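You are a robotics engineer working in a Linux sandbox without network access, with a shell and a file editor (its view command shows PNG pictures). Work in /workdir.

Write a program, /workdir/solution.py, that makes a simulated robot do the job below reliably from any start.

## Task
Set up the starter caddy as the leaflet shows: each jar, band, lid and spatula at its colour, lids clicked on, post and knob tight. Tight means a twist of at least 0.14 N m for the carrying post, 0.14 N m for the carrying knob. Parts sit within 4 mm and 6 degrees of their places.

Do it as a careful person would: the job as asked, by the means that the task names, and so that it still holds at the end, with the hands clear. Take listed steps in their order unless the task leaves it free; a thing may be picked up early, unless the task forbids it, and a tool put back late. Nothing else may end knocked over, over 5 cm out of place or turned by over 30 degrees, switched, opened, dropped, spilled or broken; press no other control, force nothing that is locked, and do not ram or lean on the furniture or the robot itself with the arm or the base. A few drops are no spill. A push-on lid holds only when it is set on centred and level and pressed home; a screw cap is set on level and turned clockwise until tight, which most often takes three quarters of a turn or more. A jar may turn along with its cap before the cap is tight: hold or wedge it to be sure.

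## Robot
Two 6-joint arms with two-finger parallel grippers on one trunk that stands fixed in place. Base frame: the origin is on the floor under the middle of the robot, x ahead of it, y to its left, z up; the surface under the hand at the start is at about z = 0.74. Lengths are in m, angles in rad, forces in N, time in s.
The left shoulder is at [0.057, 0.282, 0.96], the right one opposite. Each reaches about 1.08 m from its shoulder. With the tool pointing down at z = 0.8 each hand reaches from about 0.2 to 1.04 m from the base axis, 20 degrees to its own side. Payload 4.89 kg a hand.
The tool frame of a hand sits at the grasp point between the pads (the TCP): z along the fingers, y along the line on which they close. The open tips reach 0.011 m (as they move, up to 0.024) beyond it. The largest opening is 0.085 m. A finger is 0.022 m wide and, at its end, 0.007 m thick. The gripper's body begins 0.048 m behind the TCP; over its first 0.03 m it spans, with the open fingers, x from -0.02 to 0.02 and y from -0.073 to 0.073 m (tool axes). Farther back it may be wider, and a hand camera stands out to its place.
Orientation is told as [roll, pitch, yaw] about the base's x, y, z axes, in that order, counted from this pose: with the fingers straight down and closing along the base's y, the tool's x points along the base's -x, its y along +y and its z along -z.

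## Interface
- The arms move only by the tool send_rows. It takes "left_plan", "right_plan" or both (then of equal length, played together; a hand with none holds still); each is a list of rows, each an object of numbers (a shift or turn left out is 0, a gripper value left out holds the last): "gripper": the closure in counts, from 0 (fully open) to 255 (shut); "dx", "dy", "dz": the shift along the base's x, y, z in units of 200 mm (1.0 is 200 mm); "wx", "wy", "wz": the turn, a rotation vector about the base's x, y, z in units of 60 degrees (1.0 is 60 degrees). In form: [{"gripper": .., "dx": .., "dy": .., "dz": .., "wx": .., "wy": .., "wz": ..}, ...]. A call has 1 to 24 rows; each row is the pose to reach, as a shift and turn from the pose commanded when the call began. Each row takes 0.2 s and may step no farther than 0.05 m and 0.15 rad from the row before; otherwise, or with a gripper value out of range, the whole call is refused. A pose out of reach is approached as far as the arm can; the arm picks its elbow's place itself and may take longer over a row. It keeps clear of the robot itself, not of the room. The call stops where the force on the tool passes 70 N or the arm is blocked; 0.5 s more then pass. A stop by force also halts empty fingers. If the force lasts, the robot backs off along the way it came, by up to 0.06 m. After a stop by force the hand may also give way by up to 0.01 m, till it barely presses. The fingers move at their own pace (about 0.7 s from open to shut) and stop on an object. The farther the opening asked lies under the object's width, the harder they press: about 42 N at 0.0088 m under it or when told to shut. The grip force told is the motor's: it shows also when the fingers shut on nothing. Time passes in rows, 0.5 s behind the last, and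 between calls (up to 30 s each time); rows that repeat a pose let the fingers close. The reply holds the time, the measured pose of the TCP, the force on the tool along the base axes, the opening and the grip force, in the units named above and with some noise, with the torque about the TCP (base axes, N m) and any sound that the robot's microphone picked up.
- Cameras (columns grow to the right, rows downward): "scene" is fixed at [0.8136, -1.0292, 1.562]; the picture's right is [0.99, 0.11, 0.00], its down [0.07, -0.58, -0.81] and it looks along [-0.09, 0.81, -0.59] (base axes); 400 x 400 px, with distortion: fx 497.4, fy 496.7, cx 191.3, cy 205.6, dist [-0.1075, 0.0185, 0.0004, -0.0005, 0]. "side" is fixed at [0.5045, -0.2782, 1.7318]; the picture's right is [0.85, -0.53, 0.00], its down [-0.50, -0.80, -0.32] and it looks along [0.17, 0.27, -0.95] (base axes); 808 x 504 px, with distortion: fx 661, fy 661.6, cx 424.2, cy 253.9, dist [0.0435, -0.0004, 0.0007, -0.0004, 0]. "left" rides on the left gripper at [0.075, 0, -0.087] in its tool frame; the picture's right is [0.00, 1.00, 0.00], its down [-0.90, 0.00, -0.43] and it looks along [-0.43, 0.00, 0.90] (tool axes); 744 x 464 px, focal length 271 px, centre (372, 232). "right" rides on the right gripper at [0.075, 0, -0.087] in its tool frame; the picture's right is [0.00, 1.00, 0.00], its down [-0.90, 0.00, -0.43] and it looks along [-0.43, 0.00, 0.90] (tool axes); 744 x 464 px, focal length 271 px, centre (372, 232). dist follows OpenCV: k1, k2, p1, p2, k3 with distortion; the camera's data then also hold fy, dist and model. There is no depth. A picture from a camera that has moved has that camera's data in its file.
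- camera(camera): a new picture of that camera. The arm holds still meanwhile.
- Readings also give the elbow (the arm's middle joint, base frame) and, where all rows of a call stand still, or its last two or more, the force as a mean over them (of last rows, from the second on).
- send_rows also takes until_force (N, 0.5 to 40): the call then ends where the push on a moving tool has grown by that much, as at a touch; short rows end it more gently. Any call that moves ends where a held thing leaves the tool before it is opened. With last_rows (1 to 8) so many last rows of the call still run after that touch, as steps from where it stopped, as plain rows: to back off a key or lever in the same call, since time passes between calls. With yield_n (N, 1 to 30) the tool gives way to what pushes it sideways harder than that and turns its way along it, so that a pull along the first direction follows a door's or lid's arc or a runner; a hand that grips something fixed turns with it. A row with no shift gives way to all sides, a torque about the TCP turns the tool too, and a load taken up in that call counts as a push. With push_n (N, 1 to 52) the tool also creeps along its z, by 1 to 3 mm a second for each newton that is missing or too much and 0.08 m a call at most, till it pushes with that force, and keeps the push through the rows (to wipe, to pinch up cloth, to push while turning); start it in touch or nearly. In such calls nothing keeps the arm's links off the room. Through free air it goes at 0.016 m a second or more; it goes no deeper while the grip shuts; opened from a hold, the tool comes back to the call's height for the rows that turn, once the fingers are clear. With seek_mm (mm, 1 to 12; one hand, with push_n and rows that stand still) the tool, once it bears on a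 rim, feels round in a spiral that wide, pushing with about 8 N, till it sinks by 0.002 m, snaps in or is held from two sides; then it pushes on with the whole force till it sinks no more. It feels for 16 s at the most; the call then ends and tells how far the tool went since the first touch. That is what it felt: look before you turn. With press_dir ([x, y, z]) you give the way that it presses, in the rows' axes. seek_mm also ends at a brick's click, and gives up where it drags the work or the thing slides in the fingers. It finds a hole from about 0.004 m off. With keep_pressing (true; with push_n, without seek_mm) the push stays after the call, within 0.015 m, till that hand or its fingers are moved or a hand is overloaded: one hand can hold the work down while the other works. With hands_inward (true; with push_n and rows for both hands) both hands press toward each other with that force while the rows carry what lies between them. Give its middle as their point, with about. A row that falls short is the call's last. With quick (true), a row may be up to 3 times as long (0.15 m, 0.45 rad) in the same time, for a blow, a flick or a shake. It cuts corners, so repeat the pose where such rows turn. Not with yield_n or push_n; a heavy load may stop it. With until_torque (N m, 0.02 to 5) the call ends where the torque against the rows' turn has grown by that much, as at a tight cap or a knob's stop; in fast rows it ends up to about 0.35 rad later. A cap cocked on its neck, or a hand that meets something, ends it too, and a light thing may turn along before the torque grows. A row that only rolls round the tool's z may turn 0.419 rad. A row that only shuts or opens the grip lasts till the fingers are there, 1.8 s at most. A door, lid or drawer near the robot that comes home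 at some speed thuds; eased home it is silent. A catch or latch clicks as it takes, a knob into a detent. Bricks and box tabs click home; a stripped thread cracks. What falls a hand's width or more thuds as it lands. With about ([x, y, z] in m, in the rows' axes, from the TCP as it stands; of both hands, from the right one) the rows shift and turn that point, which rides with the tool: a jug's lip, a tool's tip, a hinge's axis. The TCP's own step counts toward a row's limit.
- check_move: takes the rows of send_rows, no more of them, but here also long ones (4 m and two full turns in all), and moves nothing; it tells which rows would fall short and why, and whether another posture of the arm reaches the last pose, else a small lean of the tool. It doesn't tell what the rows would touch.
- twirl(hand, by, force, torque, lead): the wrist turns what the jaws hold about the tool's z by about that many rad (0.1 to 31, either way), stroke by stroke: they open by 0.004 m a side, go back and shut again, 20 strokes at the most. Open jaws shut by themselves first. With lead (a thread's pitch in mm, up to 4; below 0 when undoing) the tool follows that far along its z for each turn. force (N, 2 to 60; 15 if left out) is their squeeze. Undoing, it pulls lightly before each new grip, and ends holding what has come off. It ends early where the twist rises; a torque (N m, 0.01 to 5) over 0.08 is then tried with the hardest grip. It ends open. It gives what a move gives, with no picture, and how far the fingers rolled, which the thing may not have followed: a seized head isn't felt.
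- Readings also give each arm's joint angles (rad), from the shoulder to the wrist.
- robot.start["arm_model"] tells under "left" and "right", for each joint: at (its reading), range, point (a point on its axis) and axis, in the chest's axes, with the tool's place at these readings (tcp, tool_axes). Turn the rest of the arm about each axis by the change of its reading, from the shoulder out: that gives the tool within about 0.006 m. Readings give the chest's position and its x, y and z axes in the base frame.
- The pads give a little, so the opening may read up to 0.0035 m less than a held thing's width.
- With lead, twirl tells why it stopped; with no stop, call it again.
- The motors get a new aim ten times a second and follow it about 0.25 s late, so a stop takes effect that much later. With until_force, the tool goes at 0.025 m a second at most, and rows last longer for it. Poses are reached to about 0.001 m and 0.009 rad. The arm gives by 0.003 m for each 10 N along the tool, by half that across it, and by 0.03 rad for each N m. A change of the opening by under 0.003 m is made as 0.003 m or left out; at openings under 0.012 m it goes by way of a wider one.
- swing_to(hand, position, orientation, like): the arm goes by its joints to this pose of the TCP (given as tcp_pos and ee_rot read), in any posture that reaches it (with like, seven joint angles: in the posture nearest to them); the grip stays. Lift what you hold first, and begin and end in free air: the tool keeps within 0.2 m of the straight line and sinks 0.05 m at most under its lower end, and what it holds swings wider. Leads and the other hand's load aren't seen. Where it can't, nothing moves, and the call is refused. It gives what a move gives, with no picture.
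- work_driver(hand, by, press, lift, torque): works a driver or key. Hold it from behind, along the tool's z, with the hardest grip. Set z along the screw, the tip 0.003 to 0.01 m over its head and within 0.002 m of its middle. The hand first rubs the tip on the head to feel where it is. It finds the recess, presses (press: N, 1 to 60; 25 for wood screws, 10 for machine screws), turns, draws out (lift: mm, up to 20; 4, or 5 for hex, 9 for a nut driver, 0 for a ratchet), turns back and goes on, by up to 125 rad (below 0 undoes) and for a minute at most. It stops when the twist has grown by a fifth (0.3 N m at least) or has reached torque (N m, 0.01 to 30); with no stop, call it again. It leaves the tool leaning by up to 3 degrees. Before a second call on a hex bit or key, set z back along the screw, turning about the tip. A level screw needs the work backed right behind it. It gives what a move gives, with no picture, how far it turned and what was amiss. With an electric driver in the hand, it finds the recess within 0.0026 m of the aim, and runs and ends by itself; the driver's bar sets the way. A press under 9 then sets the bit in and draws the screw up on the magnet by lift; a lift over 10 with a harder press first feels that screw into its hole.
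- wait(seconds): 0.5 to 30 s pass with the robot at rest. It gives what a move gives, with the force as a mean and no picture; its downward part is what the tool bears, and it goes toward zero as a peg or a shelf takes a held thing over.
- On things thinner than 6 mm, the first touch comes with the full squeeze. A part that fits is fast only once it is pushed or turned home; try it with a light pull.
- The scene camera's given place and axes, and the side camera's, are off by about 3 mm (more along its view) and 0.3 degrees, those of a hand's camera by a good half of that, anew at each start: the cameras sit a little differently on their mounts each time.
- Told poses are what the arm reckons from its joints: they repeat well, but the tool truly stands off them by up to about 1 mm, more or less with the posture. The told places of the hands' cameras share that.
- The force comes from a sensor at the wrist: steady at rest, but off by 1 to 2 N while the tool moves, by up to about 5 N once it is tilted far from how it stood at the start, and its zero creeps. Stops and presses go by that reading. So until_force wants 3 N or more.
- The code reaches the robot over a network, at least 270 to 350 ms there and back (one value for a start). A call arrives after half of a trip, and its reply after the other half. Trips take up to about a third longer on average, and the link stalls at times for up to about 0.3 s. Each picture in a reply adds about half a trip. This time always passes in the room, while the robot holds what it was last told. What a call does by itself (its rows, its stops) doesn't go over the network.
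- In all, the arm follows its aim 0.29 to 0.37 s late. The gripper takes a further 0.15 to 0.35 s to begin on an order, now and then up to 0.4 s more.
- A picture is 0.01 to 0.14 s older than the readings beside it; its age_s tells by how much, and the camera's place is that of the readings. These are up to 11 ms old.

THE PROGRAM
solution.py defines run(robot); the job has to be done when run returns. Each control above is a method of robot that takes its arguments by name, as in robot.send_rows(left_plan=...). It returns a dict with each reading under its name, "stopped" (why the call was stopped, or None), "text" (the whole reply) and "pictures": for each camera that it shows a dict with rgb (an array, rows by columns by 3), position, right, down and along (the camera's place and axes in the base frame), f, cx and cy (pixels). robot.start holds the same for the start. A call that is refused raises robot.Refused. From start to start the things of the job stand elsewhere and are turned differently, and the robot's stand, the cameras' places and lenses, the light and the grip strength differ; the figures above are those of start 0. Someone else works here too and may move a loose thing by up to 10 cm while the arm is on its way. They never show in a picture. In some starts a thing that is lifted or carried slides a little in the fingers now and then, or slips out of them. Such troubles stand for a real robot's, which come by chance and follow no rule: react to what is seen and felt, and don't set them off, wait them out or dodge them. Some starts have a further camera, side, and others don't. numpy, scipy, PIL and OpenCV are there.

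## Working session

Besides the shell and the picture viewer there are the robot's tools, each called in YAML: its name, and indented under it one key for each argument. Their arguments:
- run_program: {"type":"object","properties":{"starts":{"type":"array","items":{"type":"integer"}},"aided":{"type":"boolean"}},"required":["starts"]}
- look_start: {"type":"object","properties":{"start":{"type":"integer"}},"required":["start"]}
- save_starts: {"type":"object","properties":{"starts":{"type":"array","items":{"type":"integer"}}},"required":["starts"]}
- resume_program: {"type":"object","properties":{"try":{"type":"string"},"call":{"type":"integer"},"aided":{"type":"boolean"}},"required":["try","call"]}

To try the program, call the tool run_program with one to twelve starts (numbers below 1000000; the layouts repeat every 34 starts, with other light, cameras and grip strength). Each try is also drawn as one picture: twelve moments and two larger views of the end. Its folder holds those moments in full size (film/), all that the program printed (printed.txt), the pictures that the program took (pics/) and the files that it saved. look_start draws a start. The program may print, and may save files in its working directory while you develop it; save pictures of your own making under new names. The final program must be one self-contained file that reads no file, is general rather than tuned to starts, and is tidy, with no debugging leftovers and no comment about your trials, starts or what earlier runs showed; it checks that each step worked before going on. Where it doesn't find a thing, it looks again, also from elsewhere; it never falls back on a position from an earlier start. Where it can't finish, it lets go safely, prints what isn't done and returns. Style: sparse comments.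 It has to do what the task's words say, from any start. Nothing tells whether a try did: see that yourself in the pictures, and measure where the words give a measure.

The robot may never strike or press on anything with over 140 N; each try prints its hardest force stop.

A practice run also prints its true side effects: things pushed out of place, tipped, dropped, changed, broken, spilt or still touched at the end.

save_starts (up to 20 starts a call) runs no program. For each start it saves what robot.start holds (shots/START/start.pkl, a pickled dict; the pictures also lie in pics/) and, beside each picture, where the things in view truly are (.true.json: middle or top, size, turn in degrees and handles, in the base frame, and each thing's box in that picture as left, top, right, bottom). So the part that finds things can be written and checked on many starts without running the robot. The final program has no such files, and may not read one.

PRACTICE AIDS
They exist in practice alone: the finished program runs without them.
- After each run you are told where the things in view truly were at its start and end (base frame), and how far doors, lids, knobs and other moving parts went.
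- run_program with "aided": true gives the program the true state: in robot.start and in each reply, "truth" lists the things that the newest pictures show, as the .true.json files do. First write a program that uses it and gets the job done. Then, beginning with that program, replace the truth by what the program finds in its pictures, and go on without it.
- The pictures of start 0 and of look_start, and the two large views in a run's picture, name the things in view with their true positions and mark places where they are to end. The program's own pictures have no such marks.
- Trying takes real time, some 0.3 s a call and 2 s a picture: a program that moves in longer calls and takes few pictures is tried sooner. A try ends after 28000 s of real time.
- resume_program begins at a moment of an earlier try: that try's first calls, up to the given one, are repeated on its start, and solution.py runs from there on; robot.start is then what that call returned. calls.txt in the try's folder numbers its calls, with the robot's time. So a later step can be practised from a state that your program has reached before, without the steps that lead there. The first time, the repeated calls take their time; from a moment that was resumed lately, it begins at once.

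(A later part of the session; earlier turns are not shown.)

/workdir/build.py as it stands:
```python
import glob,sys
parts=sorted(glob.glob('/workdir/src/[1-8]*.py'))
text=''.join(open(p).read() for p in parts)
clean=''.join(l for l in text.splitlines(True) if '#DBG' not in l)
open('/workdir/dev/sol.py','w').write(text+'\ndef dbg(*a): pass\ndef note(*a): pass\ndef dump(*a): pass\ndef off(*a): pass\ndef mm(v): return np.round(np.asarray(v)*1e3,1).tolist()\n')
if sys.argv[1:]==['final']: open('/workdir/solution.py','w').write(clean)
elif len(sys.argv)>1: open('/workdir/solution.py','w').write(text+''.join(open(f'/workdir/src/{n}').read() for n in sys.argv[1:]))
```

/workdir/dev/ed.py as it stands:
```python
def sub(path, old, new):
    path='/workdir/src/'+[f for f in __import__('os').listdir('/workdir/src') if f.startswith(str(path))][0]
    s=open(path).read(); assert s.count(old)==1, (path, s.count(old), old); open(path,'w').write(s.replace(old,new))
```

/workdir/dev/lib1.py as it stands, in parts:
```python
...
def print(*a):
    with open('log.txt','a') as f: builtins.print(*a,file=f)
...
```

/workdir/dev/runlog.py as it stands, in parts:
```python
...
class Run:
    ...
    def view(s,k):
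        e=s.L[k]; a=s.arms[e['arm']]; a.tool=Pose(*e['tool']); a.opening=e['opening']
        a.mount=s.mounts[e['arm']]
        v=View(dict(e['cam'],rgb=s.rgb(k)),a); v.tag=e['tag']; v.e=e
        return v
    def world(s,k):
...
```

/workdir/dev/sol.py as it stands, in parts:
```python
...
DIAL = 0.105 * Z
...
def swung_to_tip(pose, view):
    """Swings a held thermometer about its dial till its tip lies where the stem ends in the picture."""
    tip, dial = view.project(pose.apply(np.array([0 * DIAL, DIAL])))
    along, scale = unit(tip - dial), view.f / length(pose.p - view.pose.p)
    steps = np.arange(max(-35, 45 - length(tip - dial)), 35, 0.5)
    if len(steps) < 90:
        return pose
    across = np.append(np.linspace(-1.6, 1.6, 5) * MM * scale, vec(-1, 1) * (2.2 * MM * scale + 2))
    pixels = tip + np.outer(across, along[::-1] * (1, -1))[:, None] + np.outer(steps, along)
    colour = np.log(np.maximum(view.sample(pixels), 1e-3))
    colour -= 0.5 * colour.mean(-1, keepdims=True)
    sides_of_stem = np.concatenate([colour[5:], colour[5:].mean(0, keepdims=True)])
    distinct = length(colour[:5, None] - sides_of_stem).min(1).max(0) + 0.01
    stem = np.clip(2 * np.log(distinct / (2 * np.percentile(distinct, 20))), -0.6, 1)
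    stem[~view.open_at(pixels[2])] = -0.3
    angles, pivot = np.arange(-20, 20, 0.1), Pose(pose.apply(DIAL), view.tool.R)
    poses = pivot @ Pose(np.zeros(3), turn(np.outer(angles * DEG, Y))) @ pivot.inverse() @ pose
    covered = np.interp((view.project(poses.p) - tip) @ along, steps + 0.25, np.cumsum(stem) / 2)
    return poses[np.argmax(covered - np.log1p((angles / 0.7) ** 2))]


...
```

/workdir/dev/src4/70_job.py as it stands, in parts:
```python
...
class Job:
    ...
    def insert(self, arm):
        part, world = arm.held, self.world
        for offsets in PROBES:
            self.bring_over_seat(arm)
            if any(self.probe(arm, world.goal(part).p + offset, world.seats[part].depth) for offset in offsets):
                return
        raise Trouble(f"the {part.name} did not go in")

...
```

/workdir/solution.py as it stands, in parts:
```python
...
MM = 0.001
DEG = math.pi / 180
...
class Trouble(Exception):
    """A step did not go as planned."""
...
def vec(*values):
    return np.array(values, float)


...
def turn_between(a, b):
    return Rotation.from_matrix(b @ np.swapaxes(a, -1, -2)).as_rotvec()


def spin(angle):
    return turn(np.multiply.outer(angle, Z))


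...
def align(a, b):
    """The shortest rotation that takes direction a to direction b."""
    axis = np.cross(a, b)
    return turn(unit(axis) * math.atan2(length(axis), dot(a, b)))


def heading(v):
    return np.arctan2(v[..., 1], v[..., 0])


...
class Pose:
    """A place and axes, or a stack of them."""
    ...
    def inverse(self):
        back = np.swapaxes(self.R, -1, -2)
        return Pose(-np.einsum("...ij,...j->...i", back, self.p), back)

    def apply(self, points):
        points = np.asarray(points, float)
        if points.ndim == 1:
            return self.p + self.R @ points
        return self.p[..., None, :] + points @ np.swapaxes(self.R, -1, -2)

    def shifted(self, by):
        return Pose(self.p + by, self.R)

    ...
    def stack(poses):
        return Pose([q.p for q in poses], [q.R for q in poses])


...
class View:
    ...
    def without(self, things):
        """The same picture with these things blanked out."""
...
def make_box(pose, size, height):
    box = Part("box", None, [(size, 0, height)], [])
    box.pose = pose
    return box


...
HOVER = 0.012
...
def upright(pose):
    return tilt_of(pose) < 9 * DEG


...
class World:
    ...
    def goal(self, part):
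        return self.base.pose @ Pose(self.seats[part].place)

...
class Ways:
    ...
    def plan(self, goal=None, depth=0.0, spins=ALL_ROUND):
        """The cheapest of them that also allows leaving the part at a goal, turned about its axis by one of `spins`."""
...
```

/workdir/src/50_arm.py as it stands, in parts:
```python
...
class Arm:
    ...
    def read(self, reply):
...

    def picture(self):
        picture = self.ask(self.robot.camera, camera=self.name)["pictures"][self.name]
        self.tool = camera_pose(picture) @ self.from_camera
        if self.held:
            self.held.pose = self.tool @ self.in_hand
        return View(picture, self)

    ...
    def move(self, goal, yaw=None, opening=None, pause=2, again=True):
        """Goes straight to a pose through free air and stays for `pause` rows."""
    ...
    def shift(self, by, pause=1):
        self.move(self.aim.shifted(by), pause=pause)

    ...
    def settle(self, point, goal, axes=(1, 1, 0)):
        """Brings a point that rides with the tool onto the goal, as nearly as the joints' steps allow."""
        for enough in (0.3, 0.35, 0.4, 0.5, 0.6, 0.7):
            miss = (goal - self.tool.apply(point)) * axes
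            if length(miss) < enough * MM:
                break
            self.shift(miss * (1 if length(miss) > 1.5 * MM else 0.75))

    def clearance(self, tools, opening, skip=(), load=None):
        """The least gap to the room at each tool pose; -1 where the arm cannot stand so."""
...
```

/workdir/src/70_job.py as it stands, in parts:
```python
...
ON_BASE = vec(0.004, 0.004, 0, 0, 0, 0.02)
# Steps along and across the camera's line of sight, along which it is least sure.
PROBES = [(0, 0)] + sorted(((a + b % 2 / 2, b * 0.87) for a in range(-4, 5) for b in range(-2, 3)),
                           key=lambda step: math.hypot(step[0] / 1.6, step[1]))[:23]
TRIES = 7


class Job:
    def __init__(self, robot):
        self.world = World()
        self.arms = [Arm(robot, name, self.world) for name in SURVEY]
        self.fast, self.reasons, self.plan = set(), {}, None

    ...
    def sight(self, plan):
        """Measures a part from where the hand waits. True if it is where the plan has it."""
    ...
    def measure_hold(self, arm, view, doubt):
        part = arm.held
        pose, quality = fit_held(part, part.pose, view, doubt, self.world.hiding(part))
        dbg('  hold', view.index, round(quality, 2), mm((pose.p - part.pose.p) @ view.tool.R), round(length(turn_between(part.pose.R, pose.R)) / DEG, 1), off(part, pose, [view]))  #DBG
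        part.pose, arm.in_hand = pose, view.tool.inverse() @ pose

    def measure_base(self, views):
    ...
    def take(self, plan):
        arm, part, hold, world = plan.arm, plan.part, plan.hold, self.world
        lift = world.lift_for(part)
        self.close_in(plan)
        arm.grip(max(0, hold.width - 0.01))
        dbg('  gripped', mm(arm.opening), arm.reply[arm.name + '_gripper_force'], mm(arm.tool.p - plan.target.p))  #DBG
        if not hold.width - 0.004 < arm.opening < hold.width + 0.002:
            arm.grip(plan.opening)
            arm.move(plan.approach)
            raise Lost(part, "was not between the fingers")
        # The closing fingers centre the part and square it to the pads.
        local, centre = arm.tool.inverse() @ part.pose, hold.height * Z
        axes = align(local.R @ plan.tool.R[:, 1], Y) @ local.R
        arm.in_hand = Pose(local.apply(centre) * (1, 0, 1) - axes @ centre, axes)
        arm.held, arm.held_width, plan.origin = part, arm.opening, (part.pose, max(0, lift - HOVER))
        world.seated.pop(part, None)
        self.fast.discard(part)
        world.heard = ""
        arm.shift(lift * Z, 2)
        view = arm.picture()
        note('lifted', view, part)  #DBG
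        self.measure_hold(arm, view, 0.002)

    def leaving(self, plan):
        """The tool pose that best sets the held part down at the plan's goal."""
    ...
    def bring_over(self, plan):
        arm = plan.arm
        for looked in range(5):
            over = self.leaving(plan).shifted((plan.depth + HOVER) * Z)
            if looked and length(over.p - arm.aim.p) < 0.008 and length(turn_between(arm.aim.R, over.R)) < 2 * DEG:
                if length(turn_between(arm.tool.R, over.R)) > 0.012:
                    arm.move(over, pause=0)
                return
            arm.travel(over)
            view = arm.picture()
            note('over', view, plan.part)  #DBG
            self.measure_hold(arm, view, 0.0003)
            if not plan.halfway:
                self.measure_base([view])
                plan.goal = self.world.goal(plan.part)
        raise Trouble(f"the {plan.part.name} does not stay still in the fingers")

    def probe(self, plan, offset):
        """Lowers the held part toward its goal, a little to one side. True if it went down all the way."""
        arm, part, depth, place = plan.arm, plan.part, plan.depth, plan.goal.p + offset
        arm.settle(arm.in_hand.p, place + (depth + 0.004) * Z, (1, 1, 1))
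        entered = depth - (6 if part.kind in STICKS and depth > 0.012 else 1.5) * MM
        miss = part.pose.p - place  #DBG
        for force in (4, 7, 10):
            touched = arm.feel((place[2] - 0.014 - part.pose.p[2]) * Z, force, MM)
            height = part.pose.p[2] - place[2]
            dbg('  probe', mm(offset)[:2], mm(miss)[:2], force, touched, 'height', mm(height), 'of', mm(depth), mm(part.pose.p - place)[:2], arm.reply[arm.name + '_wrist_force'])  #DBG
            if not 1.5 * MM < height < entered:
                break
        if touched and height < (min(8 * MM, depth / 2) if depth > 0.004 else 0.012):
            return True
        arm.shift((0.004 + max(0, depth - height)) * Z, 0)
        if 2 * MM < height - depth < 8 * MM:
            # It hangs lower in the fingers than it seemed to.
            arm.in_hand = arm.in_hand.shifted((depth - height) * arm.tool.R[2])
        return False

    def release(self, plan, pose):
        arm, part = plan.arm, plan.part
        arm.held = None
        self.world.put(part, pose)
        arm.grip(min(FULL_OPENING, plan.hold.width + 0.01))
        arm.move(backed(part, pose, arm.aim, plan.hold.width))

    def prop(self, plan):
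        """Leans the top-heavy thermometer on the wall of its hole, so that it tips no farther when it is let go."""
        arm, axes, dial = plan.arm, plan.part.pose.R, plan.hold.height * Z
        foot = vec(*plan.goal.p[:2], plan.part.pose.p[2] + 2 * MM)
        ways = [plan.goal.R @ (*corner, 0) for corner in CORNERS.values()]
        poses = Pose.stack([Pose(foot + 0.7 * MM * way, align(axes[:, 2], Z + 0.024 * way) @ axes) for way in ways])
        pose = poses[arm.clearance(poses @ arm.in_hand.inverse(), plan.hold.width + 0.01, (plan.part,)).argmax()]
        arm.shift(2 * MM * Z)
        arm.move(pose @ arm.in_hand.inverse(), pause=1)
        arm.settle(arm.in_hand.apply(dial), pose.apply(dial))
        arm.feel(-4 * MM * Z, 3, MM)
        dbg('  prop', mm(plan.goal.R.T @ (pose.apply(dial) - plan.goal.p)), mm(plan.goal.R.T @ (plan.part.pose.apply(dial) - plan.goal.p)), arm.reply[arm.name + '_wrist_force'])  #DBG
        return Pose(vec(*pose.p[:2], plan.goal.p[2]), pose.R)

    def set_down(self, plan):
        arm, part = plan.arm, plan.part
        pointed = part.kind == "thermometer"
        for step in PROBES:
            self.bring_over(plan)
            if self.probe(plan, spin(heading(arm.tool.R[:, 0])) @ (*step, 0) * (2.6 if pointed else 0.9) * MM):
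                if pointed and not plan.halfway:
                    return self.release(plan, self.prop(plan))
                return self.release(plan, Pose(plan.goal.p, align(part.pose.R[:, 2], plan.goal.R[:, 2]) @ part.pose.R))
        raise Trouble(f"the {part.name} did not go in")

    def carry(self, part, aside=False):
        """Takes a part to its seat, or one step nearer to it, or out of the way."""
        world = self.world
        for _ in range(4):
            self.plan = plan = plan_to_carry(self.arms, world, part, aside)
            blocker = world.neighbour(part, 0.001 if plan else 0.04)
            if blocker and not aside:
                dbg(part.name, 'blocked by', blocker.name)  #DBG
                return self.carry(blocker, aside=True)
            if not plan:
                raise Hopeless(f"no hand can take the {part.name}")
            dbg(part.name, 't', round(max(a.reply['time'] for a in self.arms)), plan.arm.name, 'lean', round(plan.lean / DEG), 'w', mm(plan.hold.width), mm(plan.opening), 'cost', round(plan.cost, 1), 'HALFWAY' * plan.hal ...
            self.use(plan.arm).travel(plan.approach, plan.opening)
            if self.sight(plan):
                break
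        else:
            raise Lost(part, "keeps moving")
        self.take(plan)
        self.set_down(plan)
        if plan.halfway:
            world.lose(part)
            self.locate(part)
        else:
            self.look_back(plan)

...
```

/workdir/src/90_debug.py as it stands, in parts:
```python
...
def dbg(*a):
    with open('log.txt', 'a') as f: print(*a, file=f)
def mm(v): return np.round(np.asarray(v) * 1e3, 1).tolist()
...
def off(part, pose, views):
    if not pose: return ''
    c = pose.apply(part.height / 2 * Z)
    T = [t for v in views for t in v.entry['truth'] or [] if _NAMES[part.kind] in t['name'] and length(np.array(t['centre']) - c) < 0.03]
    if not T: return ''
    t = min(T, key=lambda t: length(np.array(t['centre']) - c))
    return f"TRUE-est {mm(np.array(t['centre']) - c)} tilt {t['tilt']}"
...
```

View /tmp/a.png

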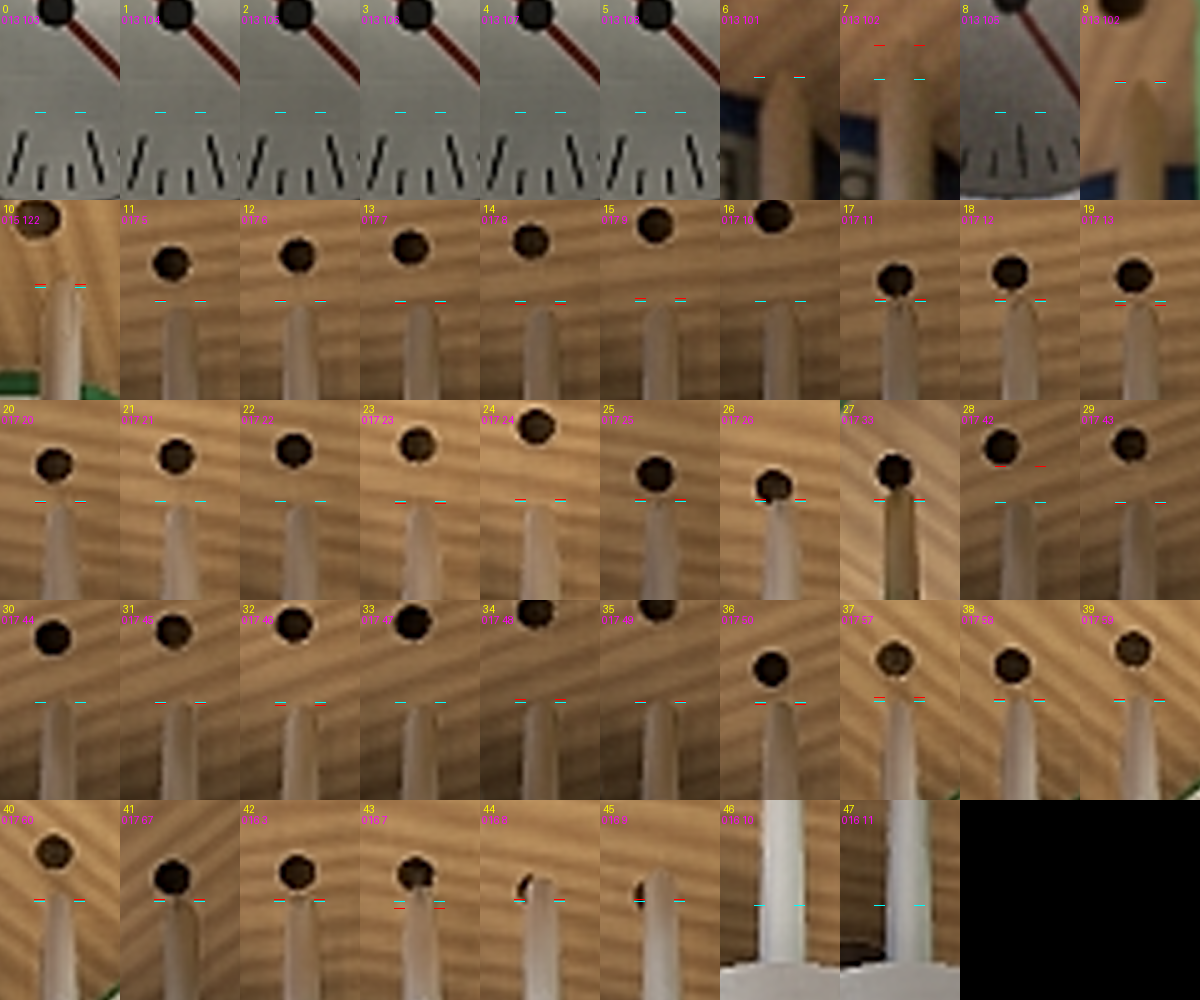

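```bash
cd /workdir; python - <<'E'
import sys,re; sys.path.insert(0,'dev')
from ed import sub
sub(35,'''np.log(distinct / (2 * np.percentile(distinct, 20)))''','''np.log(distinct / min(0.2, 2 * np.percentile(distinct, 20)))''')
sub(70,'''# Steps along and across the camera's line of sight, along which it is least sure.
PROBES = [(0, 0)] + sorted(((a + b % 2 / 2, b * 0.87) for a in range(-4, 5) for b in range(-2, 3)),
                           key=lambda step: math.hypot(step[0] / 1.6, step[1]))[:23]
TRIES = 7
''','''TRIES = 7


def probing_pattern(step, stretch):
    """Offsets to try, nearest first; they reach farthest along x, the camera's line of sight."""
    cells = [vec(a + b % 2 / 2, b * 0.87, 0) * step for a in range(-6, 7) for b in range(-2, 3)]
    return [np.zeros(3)] + sorted(cells, key=lambda cell: math.hypot(cell[0] / stretch, cell[1]))[:25]
''')
s=open('src/70_job.py').read()
a=s.index('    def prop(self, plan):'); b=s.index('    def carry(self')
s=s[:a]+'''    def prop(self, plan):
        """Leans the top-heavy thermometer on one wall of its hole; let go upright, it would topple farther, into a corner."""
        arm, part, lift = plan.arm, plan.part, 1.5 * MM * Z
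        foot = vec(*plan.goal.p[:2], part.pose.p[2])
        axes = align(part.pose.R[:, 2], part.pose.apply(DIAL) - foot) @ part.pose.R
        arm.carry(Pose(foot, axes))
        poses = Pose.stack([Pose(foot + lift - 0.9 * MM * way, align(axes[:, 2], Z + 0.08 * way) @ axes)
                            for way in np.outer((1, -1), plan.goal.R[:, 0])])
        pose = poses[arm.clearance(poses @ arm.in_hand.inverse(), plan.hold.width + 0.01, (part,)).argmax()]
        arm.shift(lift)
        arm.move(pose @ arm.in_hand.inverse(), pause=1)
        arm.settle(arm.in_hand.apply(DIAL), pose.apply(DIAL))
        arm.shift(-lift)
        dbg('  prop', mm(plan.goal.inverse().apply(part.pose.p)), mm(plan.goal.inverse().apply(part.pose.apply(DIAL))), arm.reply[arm.name + '_wrist_force'])  #DBG
        return Pose(vec(*pose.p[:2], plan.goal.p[2]), pose.R)

    def set_down(self, plan):
        arm, part = plan.arm, plan.part
        slender = part.kind == "thermometer"
        for offset in probing_pattern(1.4 * MM, 3.5) if slender else probing_pattern(0.9 * MM, 1.5):
            self.bring_over(plan)
            if self.probe(plan, spin(heading(arm.tool.R[:, 0])) @ offset):
                if slender and not plan.halfway:
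                    return self.release(plan, self.prop(plan))
                return self.release(plan, Pose(plan.goal.p, align(part.pose.R[:, 2], plan.goal.R[:, 2]) @ part.pose.R))
        raise Trouble(f"the {part.name} did not go in")

'''+s[b:]
open('src/70_job.py','w').write(s)
sub(70,'''        part.pose, arm.in_hand = pose, view.tool.inverse() @ pose
''','''        arm.carry(pose)
''')
sub(70,'''        arm = plan.arm
        for looked in range(5):
            over = self.leaving(plan).shifted((plan.depth + HOVER) * Z)
''','''        arm, part = plan.arm, plan.part
        slender = part.kind == "thermometer" and plan.depth > 0
        for looked in range(5):
            over = self.leaving(plan).shifted((plan.depth + HOVER + 0.016 * slender) * Z)
''')
sub(70,'''                plan.goal = self.world.goal(plan.part)
        raise Trouble(f"the {plan.part.name} does not stay still in the fingers")''','''                plan.goal = self.world.goal(part)
            if slender:
                hole = make_box(plan.goal.shifted(plan.depth * Z), (MM, MM), 0)
                before = part.pose  #DBG
                arm.carry(swung_to_tip(part.pose, view.without([hole])))
                dbg('  swing', round(turn_between(before.R, part.pose.R) @ arm.tool.R[:, 1] / DEG, 1), off(part, part.pose, [view]))  #DBG
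        raise Trouble(f"the {part.name} does not stay still in the fingers")''')
sub(70,'''        arm.shift(lift * Z, 2)
''','''        arm.shift(lift * (part.pose.R[:, 2] if upright(part.pose) else Z), 2)
''')
sub(70,'''        arm.in_hand = Pose(local.apply(centre) * (1, 0, 1) - axes @ centre, axes)
        arm.held, arm.held_width, plan.origin''','''        arm.in_hand = Pose(local.apply(centre) * (1, 0, 1) - axes @ centre, axes)
        arm.held, arm.held_width, plan.origin''')
sub(70,'''            arm.in_hand = arm.in_hand.shifted((depth - height) * arm.tool.R[2])''','''            arm.carry(part.pose.shifted((depth - height) * Z))''')
sub(50,'''    def picture(self):''','''    def carry(self, pose):
        """Takes note of where the held part is now."""
        self.held.pose, self.in_hand = pose, self.tool.inverse() @ pose

    def picture(self):''')
E
sed -i 's/arm\.carry(/arm.note_held(/; s/def carry(self, pose)/def note_held(self, pose)/' src/50_arm.py src/70_job.py
cat > dev/sumlog.py <<'E'
import sys,glob,re
for d in [d for p in sys.argv[1:] for d in sorted(glob.glob('/workdir/runs/'+p))]:
    try: T=open(d+'/log.txt').read().splitlines()
    except Exception: print(d,'no log'); continue
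    print('==',d.split('/')[-1],'|',open(d+'/printed.txt').read().strip()[-300:].replace('\n',' / '),T[-1])
    cur='';n=0;out=[]
    for l in T:
        if re.match(r'^(\w+ )?\w+ t \d+',l): cur=l;n=0; 
        if 'HALFWAY' in l or 'blocked' in l or l.startswith(('TROUBLE','Traceback','guess thermometer x')) or 'Error' in l or 'SKIPPED' in l or 'missing' in l or (l.startswith('    !') and 'snap' not in l and 'click' not in l): out.append('   '+l[:170])
        if l.startswith('  probe') and ' 4 ' in l:
            n+=1
            if n in(2,6,12): out.append(f'   {n} probes: {cur[:60]}')
        if l.startswith('  confirm thermometer') or l.startswith('  prop'): out.append(l[:170])
    print('\n'.join(out))
E
python build.py 90_debug.py; python -c "import ast;ast.parse(open('solution.py').read())"; python -m pyflakes solution.py 2>/dev/null | head; grep -n "note_held" solution.py | wc -l
```

```text
5
```

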